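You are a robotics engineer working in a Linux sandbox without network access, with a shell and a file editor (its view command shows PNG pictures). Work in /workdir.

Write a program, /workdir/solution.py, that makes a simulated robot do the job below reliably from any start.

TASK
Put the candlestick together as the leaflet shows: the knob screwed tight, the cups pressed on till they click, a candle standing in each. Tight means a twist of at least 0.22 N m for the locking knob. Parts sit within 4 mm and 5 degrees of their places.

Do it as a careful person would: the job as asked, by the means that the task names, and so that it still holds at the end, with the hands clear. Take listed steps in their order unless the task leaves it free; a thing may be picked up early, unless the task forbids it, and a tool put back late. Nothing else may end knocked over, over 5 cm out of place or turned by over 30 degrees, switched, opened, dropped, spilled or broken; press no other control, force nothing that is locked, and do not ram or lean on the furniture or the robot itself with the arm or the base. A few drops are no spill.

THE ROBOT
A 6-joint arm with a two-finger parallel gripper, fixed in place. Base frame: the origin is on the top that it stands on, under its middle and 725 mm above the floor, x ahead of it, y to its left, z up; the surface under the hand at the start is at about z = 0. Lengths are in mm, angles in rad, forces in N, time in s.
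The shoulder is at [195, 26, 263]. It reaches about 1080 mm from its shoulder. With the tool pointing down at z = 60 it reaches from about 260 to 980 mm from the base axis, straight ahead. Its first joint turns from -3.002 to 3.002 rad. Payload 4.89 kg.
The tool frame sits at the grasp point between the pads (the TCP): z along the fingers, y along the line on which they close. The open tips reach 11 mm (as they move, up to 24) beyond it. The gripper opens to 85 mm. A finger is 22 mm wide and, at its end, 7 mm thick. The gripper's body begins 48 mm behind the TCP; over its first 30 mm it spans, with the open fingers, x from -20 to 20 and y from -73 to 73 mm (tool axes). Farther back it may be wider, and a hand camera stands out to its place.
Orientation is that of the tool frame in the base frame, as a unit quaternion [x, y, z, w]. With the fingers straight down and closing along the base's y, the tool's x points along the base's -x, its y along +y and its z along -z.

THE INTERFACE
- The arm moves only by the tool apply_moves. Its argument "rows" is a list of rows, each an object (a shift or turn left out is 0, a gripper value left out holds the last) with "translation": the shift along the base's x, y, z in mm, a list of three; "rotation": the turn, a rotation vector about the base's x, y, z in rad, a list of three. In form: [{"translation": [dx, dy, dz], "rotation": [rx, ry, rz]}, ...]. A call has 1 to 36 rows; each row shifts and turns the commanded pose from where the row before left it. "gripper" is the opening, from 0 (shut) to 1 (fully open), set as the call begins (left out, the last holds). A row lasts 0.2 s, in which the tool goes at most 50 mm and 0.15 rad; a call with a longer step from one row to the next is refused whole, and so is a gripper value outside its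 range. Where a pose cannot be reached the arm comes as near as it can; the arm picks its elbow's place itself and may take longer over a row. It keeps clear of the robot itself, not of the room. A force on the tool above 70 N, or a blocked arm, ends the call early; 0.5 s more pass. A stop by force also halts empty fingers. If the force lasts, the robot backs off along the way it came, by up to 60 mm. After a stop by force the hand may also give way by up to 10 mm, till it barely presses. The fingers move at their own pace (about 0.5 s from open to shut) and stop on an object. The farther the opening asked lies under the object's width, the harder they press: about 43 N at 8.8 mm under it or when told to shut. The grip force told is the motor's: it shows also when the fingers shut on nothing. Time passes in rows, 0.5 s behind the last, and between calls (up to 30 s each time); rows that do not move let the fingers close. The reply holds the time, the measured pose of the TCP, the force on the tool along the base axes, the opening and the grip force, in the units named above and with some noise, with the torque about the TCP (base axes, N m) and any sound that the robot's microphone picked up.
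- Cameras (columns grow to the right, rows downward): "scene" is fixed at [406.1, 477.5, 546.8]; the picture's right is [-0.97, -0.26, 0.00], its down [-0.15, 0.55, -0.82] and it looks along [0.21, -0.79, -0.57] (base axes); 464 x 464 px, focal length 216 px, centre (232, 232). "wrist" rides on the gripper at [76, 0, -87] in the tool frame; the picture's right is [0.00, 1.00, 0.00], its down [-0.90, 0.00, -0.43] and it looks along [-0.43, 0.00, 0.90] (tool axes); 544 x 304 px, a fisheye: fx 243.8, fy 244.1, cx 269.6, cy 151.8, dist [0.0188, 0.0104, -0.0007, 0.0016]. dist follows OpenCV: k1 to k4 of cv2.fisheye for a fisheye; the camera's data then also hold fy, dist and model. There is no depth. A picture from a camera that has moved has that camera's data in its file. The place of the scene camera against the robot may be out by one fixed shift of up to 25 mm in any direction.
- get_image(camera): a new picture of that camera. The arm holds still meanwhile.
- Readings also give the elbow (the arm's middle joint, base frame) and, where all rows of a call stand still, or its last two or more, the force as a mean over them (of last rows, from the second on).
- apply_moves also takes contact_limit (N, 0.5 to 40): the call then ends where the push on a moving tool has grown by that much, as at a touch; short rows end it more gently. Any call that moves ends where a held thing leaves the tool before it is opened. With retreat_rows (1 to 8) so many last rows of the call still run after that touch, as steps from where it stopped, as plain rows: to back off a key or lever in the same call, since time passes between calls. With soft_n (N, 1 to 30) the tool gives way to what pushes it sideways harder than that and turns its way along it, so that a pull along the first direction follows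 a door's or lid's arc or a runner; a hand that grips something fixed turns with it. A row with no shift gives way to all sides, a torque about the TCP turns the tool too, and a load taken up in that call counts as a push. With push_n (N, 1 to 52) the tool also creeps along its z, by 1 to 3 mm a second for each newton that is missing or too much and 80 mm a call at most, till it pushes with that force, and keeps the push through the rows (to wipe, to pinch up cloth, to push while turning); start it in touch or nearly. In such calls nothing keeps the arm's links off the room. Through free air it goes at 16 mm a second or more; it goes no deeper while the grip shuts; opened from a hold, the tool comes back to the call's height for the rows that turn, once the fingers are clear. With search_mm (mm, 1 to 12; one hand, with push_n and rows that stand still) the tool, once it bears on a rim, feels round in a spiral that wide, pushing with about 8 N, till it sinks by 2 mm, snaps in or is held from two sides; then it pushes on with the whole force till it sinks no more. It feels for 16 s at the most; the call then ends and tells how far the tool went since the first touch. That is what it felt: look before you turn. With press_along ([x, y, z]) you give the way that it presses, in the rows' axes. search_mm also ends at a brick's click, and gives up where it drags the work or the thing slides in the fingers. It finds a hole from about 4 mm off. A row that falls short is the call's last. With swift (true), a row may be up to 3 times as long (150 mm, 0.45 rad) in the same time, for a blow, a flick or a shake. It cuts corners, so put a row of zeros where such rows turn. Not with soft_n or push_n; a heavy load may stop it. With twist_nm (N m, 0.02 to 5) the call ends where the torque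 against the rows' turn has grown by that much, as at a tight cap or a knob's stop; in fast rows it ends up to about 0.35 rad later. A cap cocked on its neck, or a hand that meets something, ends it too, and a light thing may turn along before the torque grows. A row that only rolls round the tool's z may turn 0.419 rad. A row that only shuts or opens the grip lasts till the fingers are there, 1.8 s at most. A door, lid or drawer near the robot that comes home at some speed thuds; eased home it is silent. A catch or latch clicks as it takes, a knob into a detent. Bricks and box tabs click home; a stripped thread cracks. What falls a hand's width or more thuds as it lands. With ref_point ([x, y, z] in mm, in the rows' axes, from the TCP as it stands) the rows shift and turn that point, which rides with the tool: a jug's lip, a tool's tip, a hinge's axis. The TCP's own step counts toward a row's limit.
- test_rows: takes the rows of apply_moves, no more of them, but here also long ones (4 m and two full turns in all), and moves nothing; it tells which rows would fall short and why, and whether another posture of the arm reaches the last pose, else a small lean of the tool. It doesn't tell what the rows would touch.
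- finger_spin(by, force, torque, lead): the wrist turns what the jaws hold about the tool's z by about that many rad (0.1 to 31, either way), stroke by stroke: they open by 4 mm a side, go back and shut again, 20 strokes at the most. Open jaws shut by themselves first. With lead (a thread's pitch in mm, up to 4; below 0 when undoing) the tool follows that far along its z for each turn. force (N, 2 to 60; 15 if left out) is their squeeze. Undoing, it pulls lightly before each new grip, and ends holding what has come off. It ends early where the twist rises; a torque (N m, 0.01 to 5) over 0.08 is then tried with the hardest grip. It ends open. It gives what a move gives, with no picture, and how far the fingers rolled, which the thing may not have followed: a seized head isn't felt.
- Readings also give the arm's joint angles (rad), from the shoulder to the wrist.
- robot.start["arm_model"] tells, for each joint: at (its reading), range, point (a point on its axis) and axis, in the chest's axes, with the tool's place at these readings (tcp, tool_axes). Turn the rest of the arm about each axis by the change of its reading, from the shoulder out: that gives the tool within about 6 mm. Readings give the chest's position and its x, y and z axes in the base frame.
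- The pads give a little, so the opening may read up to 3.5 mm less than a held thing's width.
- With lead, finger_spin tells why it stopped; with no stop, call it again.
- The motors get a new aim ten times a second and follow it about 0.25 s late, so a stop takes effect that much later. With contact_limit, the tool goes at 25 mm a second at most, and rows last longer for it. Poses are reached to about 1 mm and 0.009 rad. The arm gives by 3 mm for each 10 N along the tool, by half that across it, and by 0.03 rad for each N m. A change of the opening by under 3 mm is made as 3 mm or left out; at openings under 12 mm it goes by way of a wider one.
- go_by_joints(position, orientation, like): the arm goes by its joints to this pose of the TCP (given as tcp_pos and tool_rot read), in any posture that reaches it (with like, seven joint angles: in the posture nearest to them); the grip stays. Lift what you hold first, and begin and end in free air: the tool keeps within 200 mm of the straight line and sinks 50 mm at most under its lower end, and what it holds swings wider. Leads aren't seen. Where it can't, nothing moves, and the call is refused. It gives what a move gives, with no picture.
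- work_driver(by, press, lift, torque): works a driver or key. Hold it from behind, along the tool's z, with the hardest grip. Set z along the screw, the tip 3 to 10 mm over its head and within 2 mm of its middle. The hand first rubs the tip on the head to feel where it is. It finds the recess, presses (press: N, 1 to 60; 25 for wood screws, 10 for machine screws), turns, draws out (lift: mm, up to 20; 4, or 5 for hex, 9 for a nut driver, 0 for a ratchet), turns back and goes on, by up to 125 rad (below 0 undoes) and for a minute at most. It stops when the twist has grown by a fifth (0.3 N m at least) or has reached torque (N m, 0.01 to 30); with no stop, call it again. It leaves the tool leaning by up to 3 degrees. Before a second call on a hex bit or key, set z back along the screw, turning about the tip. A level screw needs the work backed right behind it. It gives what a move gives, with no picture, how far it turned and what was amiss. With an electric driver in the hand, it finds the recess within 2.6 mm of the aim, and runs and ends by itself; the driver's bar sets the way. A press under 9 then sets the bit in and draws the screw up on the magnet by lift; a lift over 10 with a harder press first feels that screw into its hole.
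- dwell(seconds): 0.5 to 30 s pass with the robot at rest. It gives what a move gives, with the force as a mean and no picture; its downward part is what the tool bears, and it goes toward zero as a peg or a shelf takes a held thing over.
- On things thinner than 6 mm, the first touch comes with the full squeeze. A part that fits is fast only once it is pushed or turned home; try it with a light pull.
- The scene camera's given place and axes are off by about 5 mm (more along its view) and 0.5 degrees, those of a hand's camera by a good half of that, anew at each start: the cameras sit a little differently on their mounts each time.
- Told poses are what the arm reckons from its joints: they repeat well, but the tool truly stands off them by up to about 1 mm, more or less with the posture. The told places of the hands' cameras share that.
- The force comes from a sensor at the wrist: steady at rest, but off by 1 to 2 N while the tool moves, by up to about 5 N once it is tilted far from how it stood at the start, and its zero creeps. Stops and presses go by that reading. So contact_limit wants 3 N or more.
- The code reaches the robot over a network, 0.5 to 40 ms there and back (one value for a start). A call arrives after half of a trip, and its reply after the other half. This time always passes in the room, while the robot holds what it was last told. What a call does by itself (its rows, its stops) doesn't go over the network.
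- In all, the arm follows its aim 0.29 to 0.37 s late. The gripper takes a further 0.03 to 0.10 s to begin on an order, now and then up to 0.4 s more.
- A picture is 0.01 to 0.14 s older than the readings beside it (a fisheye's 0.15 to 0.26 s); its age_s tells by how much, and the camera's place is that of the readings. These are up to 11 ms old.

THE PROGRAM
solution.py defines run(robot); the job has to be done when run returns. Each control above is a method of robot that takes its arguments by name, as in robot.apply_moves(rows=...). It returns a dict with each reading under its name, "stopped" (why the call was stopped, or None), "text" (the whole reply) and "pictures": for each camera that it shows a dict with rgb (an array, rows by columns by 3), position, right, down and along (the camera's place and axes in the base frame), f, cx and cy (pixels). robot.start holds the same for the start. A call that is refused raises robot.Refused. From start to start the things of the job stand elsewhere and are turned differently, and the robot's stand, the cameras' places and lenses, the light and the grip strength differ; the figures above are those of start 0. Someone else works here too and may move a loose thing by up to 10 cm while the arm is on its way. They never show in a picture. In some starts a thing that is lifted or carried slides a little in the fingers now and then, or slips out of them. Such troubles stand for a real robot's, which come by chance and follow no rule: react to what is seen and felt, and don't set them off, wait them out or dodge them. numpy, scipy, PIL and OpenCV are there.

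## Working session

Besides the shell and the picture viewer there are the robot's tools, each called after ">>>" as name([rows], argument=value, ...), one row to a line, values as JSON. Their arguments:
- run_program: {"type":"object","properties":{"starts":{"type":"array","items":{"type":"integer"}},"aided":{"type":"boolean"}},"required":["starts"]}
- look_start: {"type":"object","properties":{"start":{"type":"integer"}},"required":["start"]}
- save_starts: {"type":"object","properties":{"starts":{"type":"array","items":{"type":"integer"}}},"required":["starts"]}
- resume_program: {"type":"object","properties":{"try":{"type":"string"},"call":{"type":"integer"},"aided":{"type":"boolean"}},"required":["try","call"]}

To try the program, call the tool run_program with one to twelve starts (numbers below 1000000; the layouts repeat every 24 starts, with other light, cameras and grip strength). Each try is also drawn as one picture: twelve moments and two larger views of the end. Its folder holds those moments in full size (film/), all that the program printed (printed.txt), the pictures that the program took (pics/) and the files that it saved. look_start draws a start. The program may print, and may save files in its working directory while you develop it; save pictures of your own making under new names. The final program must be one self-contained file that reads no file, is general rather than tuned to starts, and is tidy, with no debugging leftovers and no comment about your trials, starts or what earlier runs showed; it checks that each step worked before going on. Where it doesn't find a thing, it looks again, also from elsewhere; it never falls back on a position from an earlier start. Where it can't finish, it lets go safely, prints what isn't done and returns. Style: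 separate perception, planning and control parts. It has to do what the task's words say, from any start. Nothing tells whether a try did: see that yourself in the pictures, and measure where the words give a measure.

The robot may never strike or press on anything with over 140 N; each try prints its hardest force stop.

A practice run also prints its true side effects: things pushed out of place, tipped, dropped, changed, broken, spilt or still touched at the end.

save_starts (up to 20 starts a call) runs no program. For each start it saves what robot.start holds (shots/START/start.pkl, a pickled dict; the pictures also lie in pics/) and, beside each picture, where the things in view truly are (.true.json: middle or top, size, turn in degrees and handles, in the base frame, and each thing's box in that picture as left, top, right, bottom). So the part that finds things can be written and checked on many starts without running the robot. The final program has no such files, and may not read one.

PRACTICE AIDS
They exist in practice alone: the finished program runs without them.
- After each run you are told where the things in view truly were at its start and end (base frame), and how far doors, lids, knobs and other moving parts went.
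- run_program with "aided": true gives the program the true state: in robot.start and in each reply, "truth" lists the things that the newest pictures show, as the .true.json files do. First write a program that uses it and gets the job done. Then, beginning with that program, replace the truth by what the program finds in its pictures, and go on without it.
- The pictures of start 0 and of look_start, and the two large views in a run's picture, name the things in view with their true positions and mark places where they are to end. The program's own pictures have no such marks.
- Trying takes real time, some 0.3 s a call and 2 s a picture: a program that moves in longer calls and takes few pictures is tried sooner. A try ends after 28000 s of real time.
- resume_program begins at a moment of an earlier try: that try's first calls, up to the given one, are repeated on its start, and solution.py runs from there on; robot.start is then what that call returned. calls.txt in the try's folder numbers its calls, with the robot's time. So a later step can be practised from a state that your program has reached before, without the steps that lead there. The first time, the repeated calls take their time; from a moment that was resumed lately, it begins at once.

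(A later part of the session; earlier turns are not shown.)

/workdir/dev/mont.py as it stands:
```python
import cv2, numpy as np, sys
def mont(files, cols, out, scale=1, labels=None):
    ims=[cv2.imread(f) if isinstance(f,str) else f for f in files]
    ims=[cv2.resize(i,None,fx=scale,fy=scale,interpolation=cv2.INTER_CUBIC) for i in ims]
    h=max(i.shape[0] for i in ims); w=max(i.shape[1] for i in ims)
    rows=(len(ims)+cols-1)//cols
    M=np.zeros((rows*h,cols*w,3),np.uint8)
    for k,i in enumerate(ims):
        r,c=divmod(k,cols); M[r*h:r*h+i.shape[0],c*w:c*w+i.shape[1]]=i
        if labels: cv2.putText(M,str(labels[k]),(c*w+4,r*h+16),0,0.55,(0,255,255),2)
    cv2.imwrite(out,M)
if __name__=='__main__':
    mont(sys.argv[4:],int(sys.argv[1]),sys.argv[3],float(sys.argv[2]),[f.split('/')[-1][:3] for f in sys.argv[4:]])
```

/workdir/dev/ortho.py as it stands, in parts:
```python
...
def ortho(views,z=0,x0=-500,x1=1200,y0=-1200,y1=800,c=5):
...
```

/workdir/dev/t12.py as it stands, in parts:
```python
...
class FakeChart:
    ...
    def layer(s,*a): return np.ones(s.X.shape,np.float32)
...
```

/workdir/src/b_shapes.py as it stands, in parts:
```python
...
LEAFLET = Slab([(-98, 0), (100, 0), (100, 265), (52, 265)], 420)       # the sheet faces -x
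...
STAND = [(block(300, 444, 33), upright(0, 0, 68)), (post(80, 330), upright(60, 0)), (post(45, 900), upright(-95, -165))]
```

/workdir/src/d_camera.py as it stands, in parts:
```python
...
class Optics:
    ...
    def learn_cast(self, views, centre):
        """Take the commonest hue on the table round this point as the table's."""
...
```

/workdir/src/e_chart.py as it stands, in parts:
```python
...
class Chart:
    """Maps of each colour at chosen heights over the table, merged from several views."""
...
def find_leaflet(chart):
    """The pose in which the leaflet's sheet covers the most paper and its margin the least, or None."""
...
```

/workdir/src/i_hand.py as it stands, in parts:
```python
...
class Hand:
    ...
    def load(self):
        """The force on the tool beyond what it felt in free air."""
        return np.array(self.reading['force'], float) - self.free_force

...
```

```bash
cd /workdir; cat dev/lib.py dev/lay.py dev/t12.py dev/ortho.py dev/vw.py; ls runs; ls shots | tr '\n' ' '
```

```text
import sys,pickle,time,glob,json,os
for _f in sorted(glob.glob('/workdir/src/[a-z]_*.py')): exec(compile(open(_f).read(),_f,'exec'))
def note(*a): pass
sys.path.insert(0,'/workdir/dev')
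from mont import mont
from lay import layout
np.set_printoptions(precision=2,suppress=True,linewidth=200)
def load(run):
    D=sorted(glob.glob(f'/workdir/runs/{run}'))[-1]; O={'fisheye':Optics(),None:Optics()}; V={}
    st=pickle.load(open(D+'/start.pkl','rb'))
    V['s']=View(st['pictures']['scene'],O[None]); V['w']=View(st['pictures']['wrist'],O['fisheye'],st['grip_width'])
    for f in sorted(glob.glob(D+'/v*.pkl')):
        p=pickle.load(open(f,'rb')); m=p.get('model') if p.get('model')=='fisheye' else None
        V[int(os.path.basename(f)[1:-4])]=View(p,O[m],p['width'] if m else None)
    return V,D
def draw(v,items,others=(),h=60,size=440,c=None):
    c=v.project(carry(items[0][1],items[0][0].middle)) if c is None else c
    x0,y0=int(c[0])-h,int(c[1])-h; sc=size/(2*h)
    im=cv2.warpAffine(v.rgb[...,::-1].copy(),np.array([[sc,0,-x0*sc],[0,sc,-y0*sc]]),(size,size),flags=cv2.INTER_CUBIC)
    for shape,pose in items:
        e=Edges(v,shape,pose,others)
        for u,o in zip((e.pixels-[x0,y0])*sc,e.outline): cv2.circle(im,(int(u[0]*16),int(u[1]*16)),18,(0,255,0) if o else (255,0,255),-1,cv2.LINE_AA,4)
    return im[::-1,::-1].copy()
def d6(a,b):
    d=inverse(a)@b; return np.r_[d[:3,3],np.degrees(turn_vector(d[:3,:3]))]
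import json,pickle,numpy as np
def layout(s):
    T={}
    for c in ('scene','wrist'):
        for t in json.load(open(f'/workdir/shots/{s}/pics/000_{c}.true.json'))['things']:
            T[(t['name'],tuple(t['centre']))]=t
    return list(T.values())
if __name__=='__main__':
  for s in range(24):
    T=layout(s); st=pickle.load(open(f'shots/{s}/start.pkl','rb'))
    g=lambda n:[t for t in T if n in t['name']]
    f=lambda L:' '.join(f"({t['centre'][0]:.0f},{t['centre'][1]:.0f})"+(f"T{t['tilt']}" if t['tilt']>3 else '') for t in L)
    m=lambda L:(f"{len(L)}@({np.mean([t['centre'][0] for t in L]):.0f},{np.mean([t['centre'][1] for t in L]):.0f})y{L[0]['yaw']:.0f}" if L else '-')
    print(s,'tcp',[round(x) for x in st['tcp_pos']],'F',f(g('foot')),'A',m(g(' arm')),'C',m(g('taper')),'K',f(g('knob')),'cups',f(g('cup')),'cam',np.round(st['pictures']['scene']['position']).astype(int).tolist(), {t['name'] for t in T}-{'candlestick foot','candlestick arm','taper candle','candle cup','locking knob'} or '')
from lib import *
KN={'candlestick arm':ARMS,'taper candle':CANDLES,'locking knob':KNOBS,'candle cup':CUPS}
class FakeChart:
    X,Y=Chart.X,Chart.Y
    def layer(s,*a): return np.ones(s.X.shape,np.float32)
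def world_of(s):
    T=layout(s); w=World(); w.chart=FakeChart()
    R=glob.glob(f'/workdir/runs/01[12]_start{s}')
    if R: T=pickle.load(open(R[0]+'/truth.pkl','rb'))
    for t in T:
        n=t['name']; c=t['centre']; y=deg(t['yaw'])
        if n in KN:
            k=KN[n]
            if t['tilt']<3: w.loose.append(Part(k,resting(k.shape,c,y*bool(k.shape.period),0,t['foot_top_z'][0])))
            else: w.loose.append(Part(k,pickle.load(open(f'/tmp/any_{os.path.basename(R[0])}_{t["tilt"]}.pkl','rb'))))
        elif 'foot' in n: w.foot=upright(*c[:2],0,y)
        elif n=='leaflet': L=upright(*c[:2],0,y+np.pi/2); w.fixtures.update({LEAFLET:L,WALL:L})
        elif n=='arm holder': w.holders[ARM_RACK]=upright(*c[:2],0,y+np.pi/2)
        elif n=='cup holder': w.holders[CUP_RACK]=upright(*c[:2],0,y)
        elif n=='candle holder': w.holders[CANDLE_RACK]=upright(*c[:2],0,y)
    return w
if __name__=='__main__':
  for s in map(int,sys.argv[1:]):
    w=world_of(s); here=frame(pointing_down(0),(450,-200,300)); out=[]; t0=time.time()
    for k in KINDS:
        out.append(k.name+':')
        for p in [p for p in w.loose if p.kind is k]:
            P=plan_picks(w,p,here)
            if not P: out.append(f'NONE{p.middle.round()}T{np.degrees(tilt_of(p.pose)):.0f}'); continue
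            b=P[0]; w.loose.remove(p); M=plan_mounts(w,k,inverse(b.grip.pose),b.grip.width,b.tool)
            r=plan_route(here,backed(b.tool,STANDOFF),hand_balls(45),w.solids())
            o=f'{b.cost:.0f}'+(f'{b.grip.family[1:3]}' if b.grip.family[2] else '')+('R' if b.grip.family[3]==180 else '')+('' if r else 'NOROUTE')
            if tilt_of(p.pose)>.1: o+=f'T{np.degrees(tilt_of(p.pose)):.0f}lean{180-np.degrees(tilt_of(b.tool)):.0f}'
            if not M:
                M=plan_put_downs(w,k,inverse(b.grip.pose),b.grip.width,b.tool,free_places(w),tilt_of(p.pose)); o+=f'->down{np.degrees(tilt_of(M[0].tool@inverse(b.grip.pose))):.0f}'
            out.append(o); here=backed(M[0].tool,0,60)
            i=M[0].index if M[0].index is not None else w.free_seats(k)[0]
            w.mounted[k,i]=inverse(w.foot)@w.seat(k,i)
        for i in w.free_seats(k): w.mounted[k,i]=inverse(w.foot)@w.seat(k,i)
    print(s,' '.join(out),f'{time.time()-t0:.0f}s')
from lib import *
def ortho(views,z=0,x0=-500,x1=1200,y0=-1200,y1=800,c=5):
    X,Y=np.meshgrid(np.arange(x0,x1,c),np.arange(y1,y0,-c)); P=np.dstack([X,Y,0*X+z]).astype(float)
    best=np.zeros(X.shape); im=np.zeros(X.shape+(3,),np.uint8)
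    for v in views:
        m=v.in_frame(np.dstack(np.indices(v.rgb.shape[:2])[::-1])).astype(np.float32); v.cover(m,v.own_parts)
        u=v.project(P).astype(np.float32); w=cv2.remap(m,u,None,cv2.INTER_NEAREST)*unit(v.eye-P)[...,2]*(carry(inverse(v.pose),P)[...,2]>0)
        r=cv2.remap(v.rgb[...,::-1].copy(),u,None,cv2.INTER_LINEAR); im[w>best]=r[w>best]; best=np.maximum(best,w)
    f=lambda x,y:(int((x-x0)/c),int((y1-y)/c))
    for x in range(-400,1200,200): cv2.line(im,f(x,y0),f(x,y0+30),(0,0,255),1)
    for r in (200,400): cv2.circle(im,f(60,0),int(r/c),(0,0,255),1)
    return im
if __name__=='__main__':
    ims=[]; L=sys.argv[1:]
    for run in L:
        V,D=load(run); ims.append(ortho([V[k] for k in V if k in ('s','w') or k<12]))
    mont(ims,4,'../view/a.png',1.0,L)
import sys,pickle,glob,cv2,numpy as np
sys.path.insert(0,'/workdir/dev')
from mont import mont
# usage: vw.py run cols scale x0 y0 x1 y1 n...
run=glob.glob(f'/workdir/runs/{sys.argv[1]}*')[0]; cols,sc=int(sys.argv[2]),float(sys.argv[3]); x0,y0,x1,y1=map(int,sys.argv[4:8])
mont([np.ascontiguousarray(pickle.load(open(f'{run}/v{int(n):03d}.pkl','rb'))['rgb'][y0:y1,x0:x1,::-1][::-1,::-1]) for n in sys.argv[8:]],cols,'/workdir/view/a.png',sc,sys.argv[8:])
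002_start1
004_start16
005_start9
006_start9
007_start9
008_start9
009_start9
010_start9
011_start1
011_start10
011_start4
012_start0
012_start12
012_start20
012_start22
012_start3
012_start5
012_start6
012_start8
013_start0
013_start13
013_start20
013_start9
0 1 10 11 12 13 14 15 16 17 18 19 2 20 21 22 23 3 4 5 6 7 8 9 
```

```bash
cd /workdir; python3 -c "
import pickle
st=pickle.load(open('shots/0/start.pkl','rb'))
import pprint; pprint.pprint(st['arm_model'],width=200)
"; ls runs/013_start0 runs/013_start0/film; grep -n "blocked\|shelter" runs/013_start0/log.txt | head -5; cat runs/013_start0/printed.txt | head -30; cd dev; python3 lay.py | cut -c1-260
```

```text
{'at': [-1.37916, 0.01518, 0.0, 1.8888, 1.90485, 1.57115, -1.37881],
 'axis': [[0.0, 0.0, 1.0], [0.9817, 0.1905, 0.0], [0.0, 0.0, 0.0], [0.9817, 0.1905, 0.0], [-0.9817, -0.1905, 0.0], [-0.1905, 0.9817, -0.001], [-0.0002, -0.001, -1.0]],
 'point': [[60.0, 0.0, 0.0], [195.5, 26.3, 0.0], [195.5, 26.3, 0.0], [68.1, -5.0, 425.0], [138.7, -368.6, 296.8], [263.4, -344.5, 296.8], [282.4, -442.7, 196.9]],
 'range': [[-2.96706, 2.96706], [-1.65806, 1.95477], [0.0, 0.0], [0.03491, 2.86234], [-1.15192, 4.76475], [-2.96706, 2.96706], [-3.05433, 3.05433]],
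 'slides': [False, False, False, False, False, False, False],
 'tcp': [282.4, -442.9, 54.9],
 'tool_axes': [[-1.0, 0.0002, 0.0002], [0.0002, 1.0, -0.001], [-0.0002, -0.001, -1.0]]}
runs/013_start0:
calls.txt
film
film.png
log.txt
pics
printed.txt
solution.py
start.pkl
v002.pkl
v004.pkl
v007.pkl
v010.pkl
v013.pkl
v016.pkl
v019.pkl
v022.pkl
v025.pkl
v032.pkl
v037.pkl
v040.pkl
v047.pkl
v052.pkl
v055.pkl
v062.pkl
v067.pkl
v070.pkl
v078.pkl
v083.pkl
v086.pkl
v093.pkl
v136.pkl
v139.pkl
v146.pkl
v153.pkl
v156.pkl
v163.pkl
v172.pkl
v175.pkl
v182.pkl
v192.pkl
v195.pkl
v202.pkl
v205.pkl
v211.pkl
v214.pkl
v221.pkl
v226.pkl
v229.pkl
v235.pkl
v241.pkl
v247.pkl
v253.pkl
v259.pkl
v265.pkl
v271.pkl
v277.pkl
v283.pkl

runs/013_start0/film:
00_0s.png
01_22s.png
02_67s.png
03_87s.png
04_114s.png
05_143s.png
06_180s.png
07_213s.png
08_279s.png
09_328s.png
10_405s.png
11_473s.png
300:[231] t=400.8 apply_moves 15 {'gripper': 0.16470588235294117} p=[358.4, -33.2, 268.3] F=[-0.3, -0.1, -0.2] M=[-0.04, -0.04, 0.02] w=13.6 g=0.1 stopped=stopped in row 11: the arm was blocked (upper arm on something outside); the commanded pose is now the measured one the upper arm leant on something, up to 105 N | hardest press of base, trunk or arm so far: 102 N | stops so far: 1 | stopped in row 11: the arm was blocked (upper arm on something outside); the commanded pose is now the measured one
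301:   # SETBACK a move fell short (stopped in row 11: the arm was blocked (upper arm on something outside); the commanded pose is now the measured one)
307:[237] t=407.9 apply_moves 15 {'gripper': 0.16470588235294117} p=[350.0, -24.6, 267.9] F=[0.2, -1.0, -0.7] M=[0.1, 0.0, 0.05] w=13.6 g=0.0 stopped=stopped in row 12: the arm was blocked (upper arm on something outside); the commanded pose is now the measured one the upper arm leant on something, up to 105 N | hardest press of base, trunk or arm so far: 104 N | stops so far: 2 | stopped in row 12: the arm was blocked (upper arm on something outside); the commanded pose is now the measured one
308:   # SETBACK a move fell short (stopped in row 12: the arm was blocked (upper arm on something outside); the commanded pose is now the measured one)
314:[243] t=415.1 apply_moves 15 {'gripper': 0.16470588235294117} p=[350.3, -23.5, 269.8] F=[0.6, -0.1, -0.6] M=[-0.02, 0.07, 0.01] w=13.6 g=0.0 stopped=stopped in row 11: the arm was blocked (upper arm on something outside); the commanded pose is now the measured one the upper arm leant on something, up to 25 N | hardest press of base, trunk or arm so far: 104 N | stops so far: 3 | stopped in row 11: the arm was blocked (upper arm on something outside); the commanded pose is now the measured one
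a move fell short (stopped in row 11: the arm was blocked (upper arm on something outside); the commanded pose is now the measured one); trying again
a move fell short (stopped in row 12: the arm was blocked (upper arm on something outside); the commanded pose is now the measured one); trying again
a move fell short (stopped in row 11: the arm was blocked (upper arm on something outside); the commanded pose is now the measured one); trying again
a move fell short (stopped in row 12: the arm was blocked (upper arm on something outside); the commanded pose is now the measured one); trying again
a move fell short (stopped in row 12: the arm was blocked (upper arm on something outside); the commanded pose is now the measured one); trying again
a move fell short (stopped in row 12: the arm was blocked (upper arm on something outside); the commanded pose is now the measured one); trying again
a move fell short (stopped in row 11: the arm was blocked (upper arm on something outside); the commanded pose is now the measured one); trying again
a move fell short (stopped in row 12: the arm was blocked (upper arm on something outside); the commanded pose is now the measured one); trying again
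a move fell short (stopped in row 11: the arm was blocked (upper arm on something outside); the commanded pose is now the measured one); trying again
a move fell short (stopped in row 11: the arm was blocked (upper arm on something outside); the commanded pose is now the measured one); trying again
Stopped: too much went wrong with the candles.
Not mounted: 4 candle(s).Traceback (most recent call last):
  File "/workdir/dev/lay.py", line 10, in <module>
    T=layout(s); st=pickle.load(open(f'shots/{s}/start.pkl','rb'))
                                ~~~~^^^^^^^^^^^^^^^^^^^^^^^^^^^^^
FileNotFoundError: [Errno 2] No such file or directory: 'shots/0/start.pkl'
```

View /workdir/start0/pics/000_scene.png

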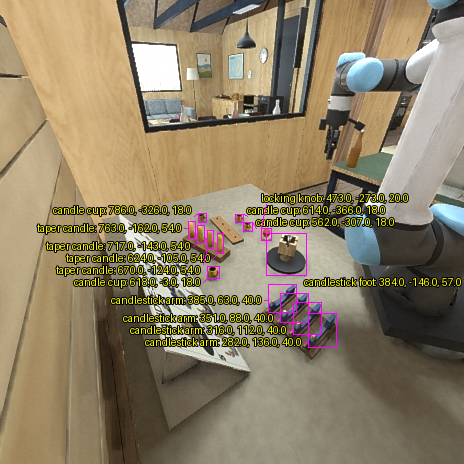

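View /workdir/runs/013_start0/film/10_405s.png

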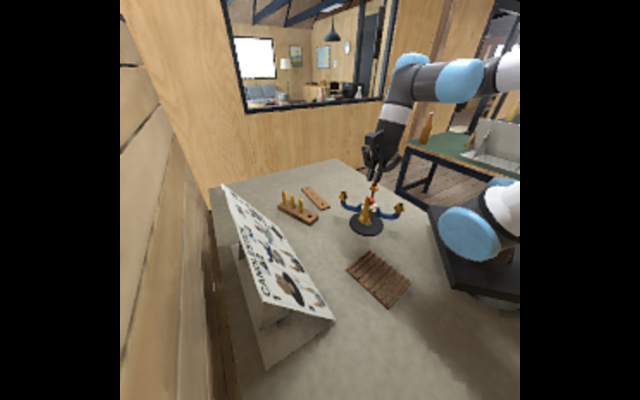

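```bash
cd /workdir; python3 dev/lay.py | cut -c1-260; python3 - <<E
import json
for s in range(24):
    for t in json.load(open(f'shots/{s}/pics/000_scene.true.json'))['things']:
        if t['name']=='leaflet': print(s,t['centre'],t['yaw'])
E
```

```text
0 tcp [283, -443, 318] F (384,-146) A 4@(334,100)y55 C 4@(694,-134)y-22 K (473,-273) cups (618,-3) (562,-307) (786,-326) (614,-366) cam [406, 478, 547] 
1 tcp [351, -270, 320] F (267,-587) A 4@(244,-790)y176 C 4@(142,-312)y116 K (108,-953) cups (321,-244)T107 (167,-142) (378,-231) (390,-301) (274,-332) cam [393, -643, 696] {'cup holder', 'candle holder'}
2 tcp [398, -222, 325] F (530,-298) A 4@(786,-193)y-120 C 4@(311,-326)y171 K (695,-428) cups (168,-428) (578,-131) (453,-160) (298,-422) (290,-215) cam [68, -492, 542] {'cup holder', 'candle holder'}
3 tcp [218, -497, 271] F (361,-387) A 4@(344,-145)y2 C 4@(373,-644)y-71 K (202,-351) cups (171,-676) (241,-690) (181,-519) (180,-772) (262,-656) cam [395, -497, 535] {'cup holder', 'candle holder'}
4 tcp [413, -158, 260] F (290,-300) A 4@(354,-75)y-18 C 4@(353,-533)y-90 K (129,-449) cups (305,-480)T92 (426,-664) (87,-360) (197,-726) cam [61, -638, 540] {'leaflet', 'arm holder'}
5 tcp [163, -555, 364] F (292,-449) A 4@(293,-194)y-6 C 4@(377,-656)y-92 K (330,-5) cups (272,-765) (98,-570) (118,-468) (189,-821)T51 (233,-692) cam [396, -645, 695] {'cup holder', 'candle holder'}
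6 tcp [475, -38, 328] F (599,138) A 4@(746,314)y-12 C 4@(416,-104)y-147 K (477,236) cups (317,71)T108 (236,-143) (430,117) (432,-240) cam [232, 630, 706] {'leaflet', 'candle holder'}
7 tcp [600, -203, 340] F (327,-365) A 4@(344,-150)y-16 C 4@(403,-624)y-89 K (155,-391) cups (107,-605) (89,-348) (184,-758) (370,-764) cam [66, -640, 541] {'leaflet', 'arm holder'}
8 tcp [549, -145, 324] F (606,-289) A 4@(802,-265)y-116 C 4@(361,-371)y163 K (449,-97) cups (460,-181) (138,-258) (540,-410) (536,-156) (290,-215) cam [399, 475, 550] {'arm holder', 'cup holder'}
9 tcp [581, 62, 319] F (525,-45) A 4@(831,-292)y-125 C 4@(342,-340)y174 K (569,-295) cups (650,-321) (219,-139) (119,-298) (196,-440) cam [404, -632, 701] 
10 tcp [446, -136, 345] F (310,-170) A 4@(382,161)y33 C 4@(726,-185)y-48 K (253,245) cups (719,-358)T67 (624,-211)T51 (557,-163) (751,-83) (624,-272) cam [232, -480, 547] {'cup holder', 'candle holder'}
11 tcp [461, 31, 286] F (550,-272) A 4@(754,-216)y-114 C 4@(356,-315)y-170 K (462,-42) cups (335,-105) (578,-386) (535,-155) (242,-414) (290,-215) cam [69, -639, 705] {'cup holder'}
12 tcp [449, -245, 275] F (197,-582) A 4@(227,-812)y166 C 4@(180,-298)y82 K (351,-464) cups (366,-264) (82,-242) (188,-135) (346,-387) (286,-306) cam [222, -640, 697] {'cup holder', 'candle holder'}
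13 tcp [514, -279, 322] F (533,-2) A 4@(297,141)y19 C 4@(752,-206)y-20 K (456,199) cups (606,-336) (411,-192) (486,-218) (579,-149) (646,-269) cam [222, 477, 706] {'cup holder', 'candle holder'}
14 tcp [86, -453, 308] F (150,-425) A 4@(341,-200)y-11 C 4@(345,-578)y-104 K (204,-298) cups (248,-820) (132,-705) (196,-549) (182,-818) (213,-656) cam [388, -639, 539] {'cup holder', 'candle holder'}
15 tcp [435, -52, 301] F (554,-349) A 4@(790,-305)y-110 C 4@(183,-347)y178 K (536,-182) cups (420,-193) (92,-450) (253,-188) (382,-351) (240,-265) cam [227, -634, 700] {'cup holder'}
16 tcp [388, -200, 327] F (312,-255) A 4@(416,-57)y3 C 4@(387,-544)y-106 K (154,-250) cups (226,-722) (214,-419) (446,-400) (149,-557) cam [61, -492, 698] {'leaflet', 'arm holder'}
17 tcp [411, -471, 332] F (220,-399) A 4@(301,-182)y-35 C 4@(314,-685)y-100 K (40,-459) cups (416,-588) (242,-517) (76,-531) (112,-741) cam [67, -496, 540] {'leaflet', 'candle holder'}
18 tcp [475, -232, 320] F (521,-259) A 4@(748,-408)y-70 C 4@(240,-395)y180 K (519,-402) cups (244,-473) (255,-323) (384,-225) (380,-454) (240,-265) cam [404, -635, 699] {'cup holder', 'candle holder'}
19 tcp [336, -304, 313] F (532,-257) A 4@(814,-180)y-52 C 4@(282,-369)y-161 K (504,-68) cups (512,-136) (176,-206) (112,-281) (457,-397) (300,-228) cam [402, -633, 700] {'cup holder', 'candle holder'}
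20 tcp [299, -536, 355] F (605,-97) A 4@(812,-190)y-102 C 4@(314,-354)y163 K (539,-233) cups (146,-361) (525,-303) (145,-277) (462,-297) cam [400, -495, 695] {'leaflet', 'candle holder'}
21 tcp [-34, -560, 285] F (347,-346) A 4@(359,-72)y17 C 4@(353,-622)y-82 K (207,-196) cups (461,-740) (125,-299) (491,-656) (177,-480) (174,-589) cam [58, -500, 696] {'cup holder'}
22 tcp [222, -454, 363] F (617,-121) A 4@(810,-367)y-93 C 4@(286,-384)y164 K (577,-363) cups (439,-357) (119,-261) (299,-119) (372,-157) (290,-215) cam [402, -631, 702] {'cup holder', 'candle holder'}
23 tcp [471, -304, 316] F (265,-399) A 4@(401,-180)y-29 C 4@(388,-682)y-92 K (299,-521) cups (197,-558) (198,-636) (177,-728) (435,-852) cam [65, -503, 699] {'leaflet', 'arm holder'}
4 [567.0, -375.0, 133.0] -90.0
6 [729.0, -86.0, 133.0] -124.0
7 [572.0, -339.0, 133.0] -89.0
16 [616.0, -288.0, 133.0] -93.0
17 [544.0, -281.0, 133.0] -82.0
20 [540.0, -553.0, 133.0] 175.0
23 [569.0, -518.0, 133.0] -83.0
```

```bash
cd /workdir/dev; cat > o2.py <<'E'
from ortho import *
ims=[]; L=sys.argv[1:]
for run in L:
    V,D=load(run); im=ortho([V[k] for k in V if k in ('s','w') or k<40],c=4)
    f=lambda x,y:(int((x+500)/4),int((800-y)/4))
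    for x in range(-400,1200,200):
        for y in range(-1000,800,200): cv2.drawMarker(im,f(x,y),(255,0,0) if x*y else (0,255,0),cv2.MARKER_CROSS,6)
    ims.append(im)
mont(ims,3,'../view/a.png',1.0,L)
E
python3 o2.py 013_start0 012_start6 012_start12 012_start20 012_start3 011_start10
```

```text
(no output)
```

View /workdir/view/a.png

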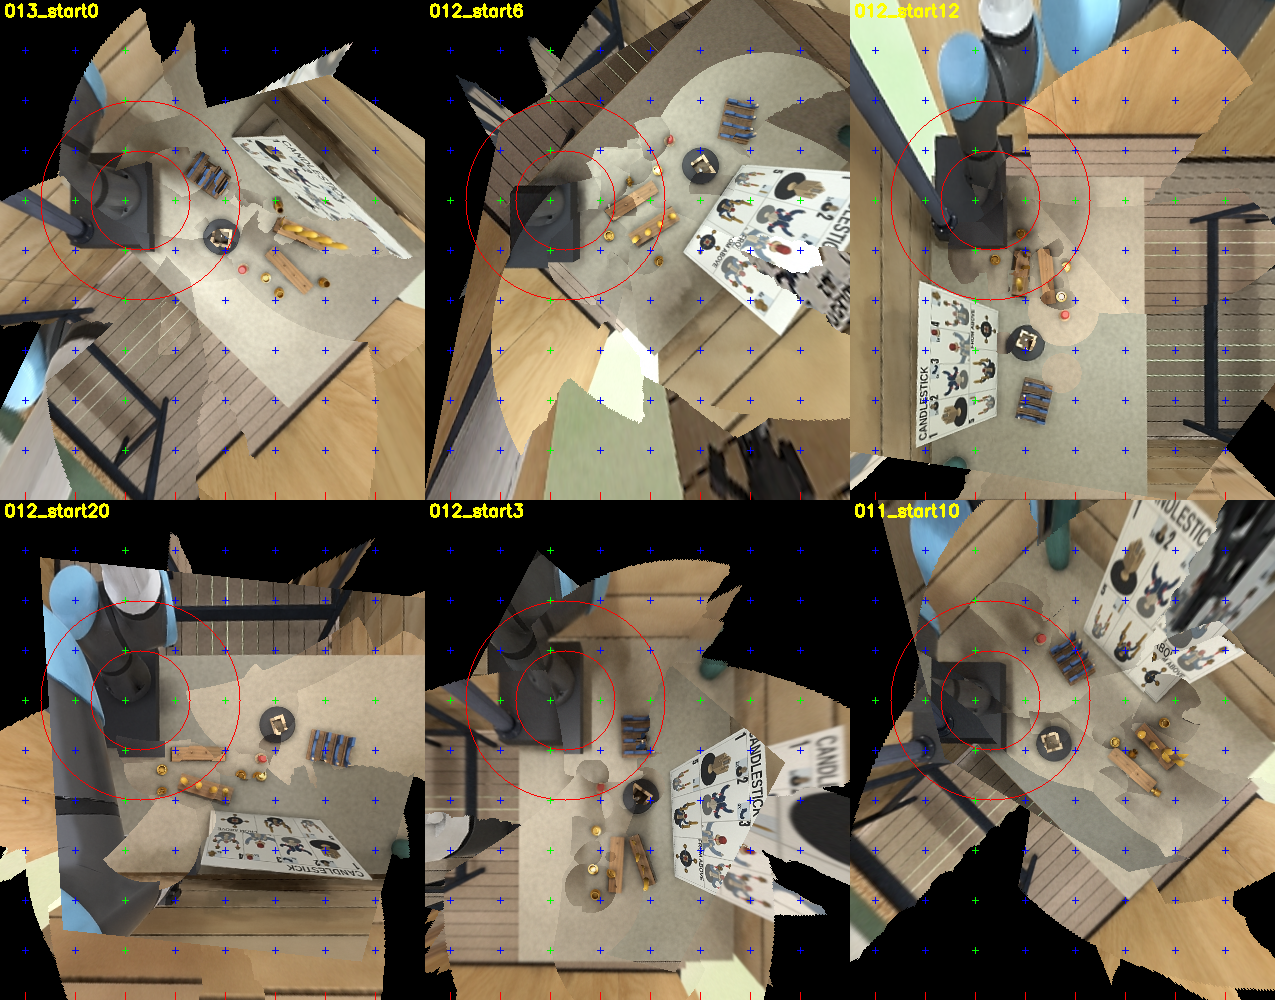

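```bash
cd /workdir/dev; python3 - <<'E'
from lib import *
ims=[cv2.imread(f'../shots/{s}/pics/000_scene.png') for s in (3,4,10,1,7,20)]
mont(ims,3,'../view/a.png',1.0,['3','4','10','1','7','20'])
E
grep -n "^23[0-2]" ../runs/013_start0/calls.txt | cut -c1-300
```

```text
230:230 397.3 s test_rows
231:231 400.8 s apply_moves
232:232 402.0 s apply_moves
```

View /workdir/view/a.png

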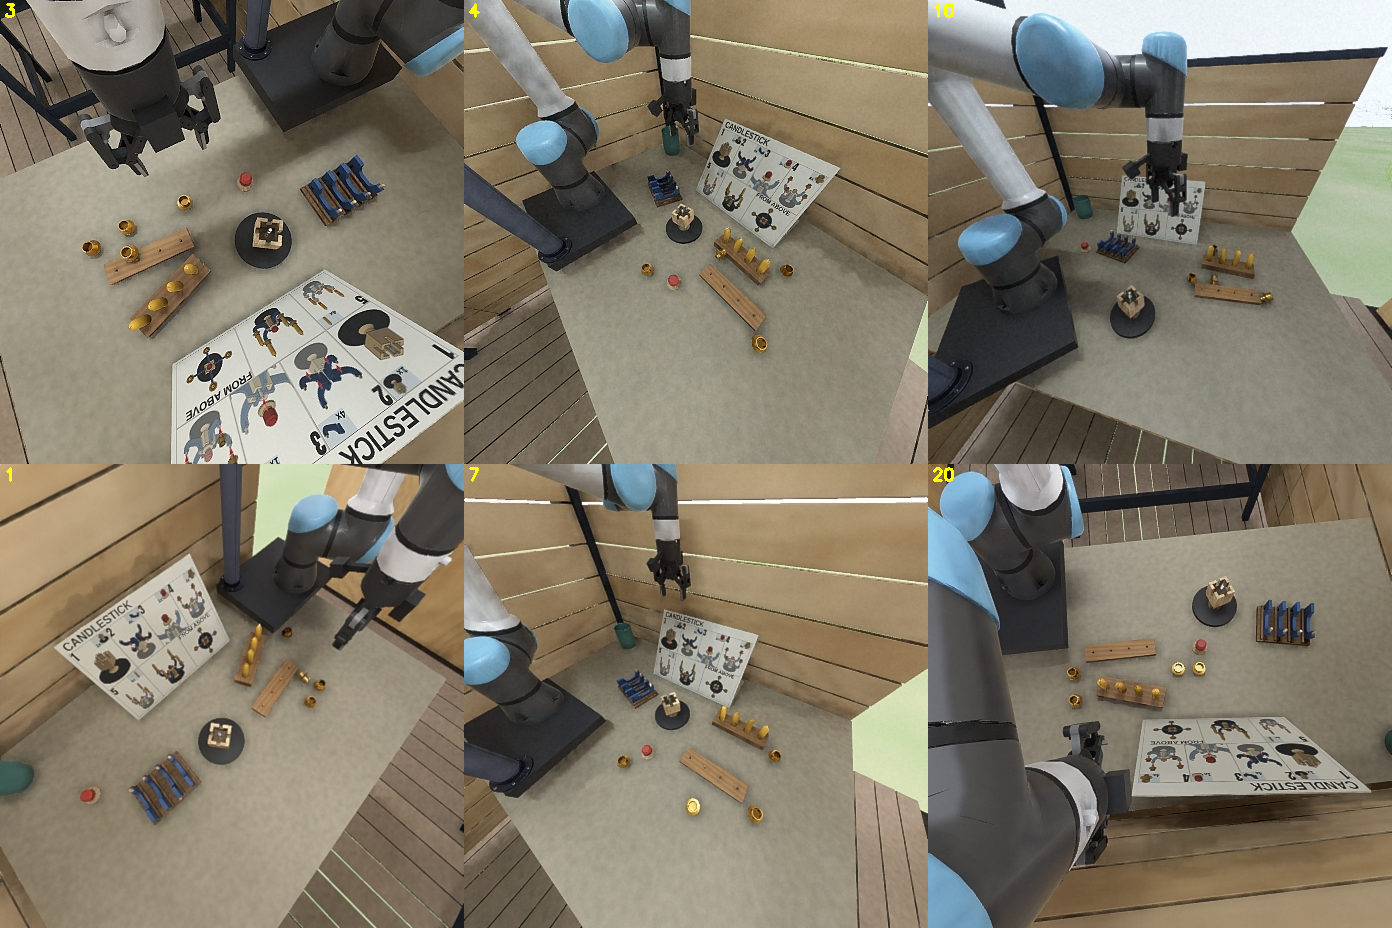

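```bash
cd /workdir/dev; cat > o3.py <<'E'
from lib import *
ims=[]; L=sys.argv[1:]
for run in L:
    V,D=load(run); ks=[k for k in V if k not in 'sw'.split()+['s','w']]
    start=V['w'].tool[:3,3]; views=[V[k] for k in ks[:2]]; first=[V['s'],V['w']]
    V['w'].optics.learn_cast(views,start); V['s'].optics.learn_cast(first[:1],start)
    lf=find_leaflet(Chart(first+views,STAND)); cov=STAND+([(LEAFLET,lf)] if lf is not None else [])
    for vs in (first+views,[V[k] for k in ks[:8]]):
        ch=Chart(vs,cov); t=ch.layer('table',0)
        bare=cv2.morphologyEx((t>0.3).astype(np.uint8),cv2.MORPH_OPEN,np.ones((9,9)))
        n,lab,st,_=cv2.connectedComponentsWithStats(bare); big=lab==1+st[1:,4].argmax()
        im=np.dstack([t*255]*3).clip(0,255).astype(np.uint8); im[big,0]=0
        h=cv2.convexHull(np.argwhere(big)[:,::-1].astype(np.int32)); cv2.polylines(im,[h],True,(0,0,255),1)
        cv2.circle(im,(82,230),40,(0,255,0),1)
        ims.append(im[::-1].copy())
mont(ims,6,'../view/a.png',0.8,[l for l in L for _ in 'ab'])
E
python3 o3.py 013_start0 012_start6 012_start12 012_start20 012_start3 011_start10 011_start1 011_start4 012_start5 012_start8 012_start22 013_start9
```

```text
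(no output)
```

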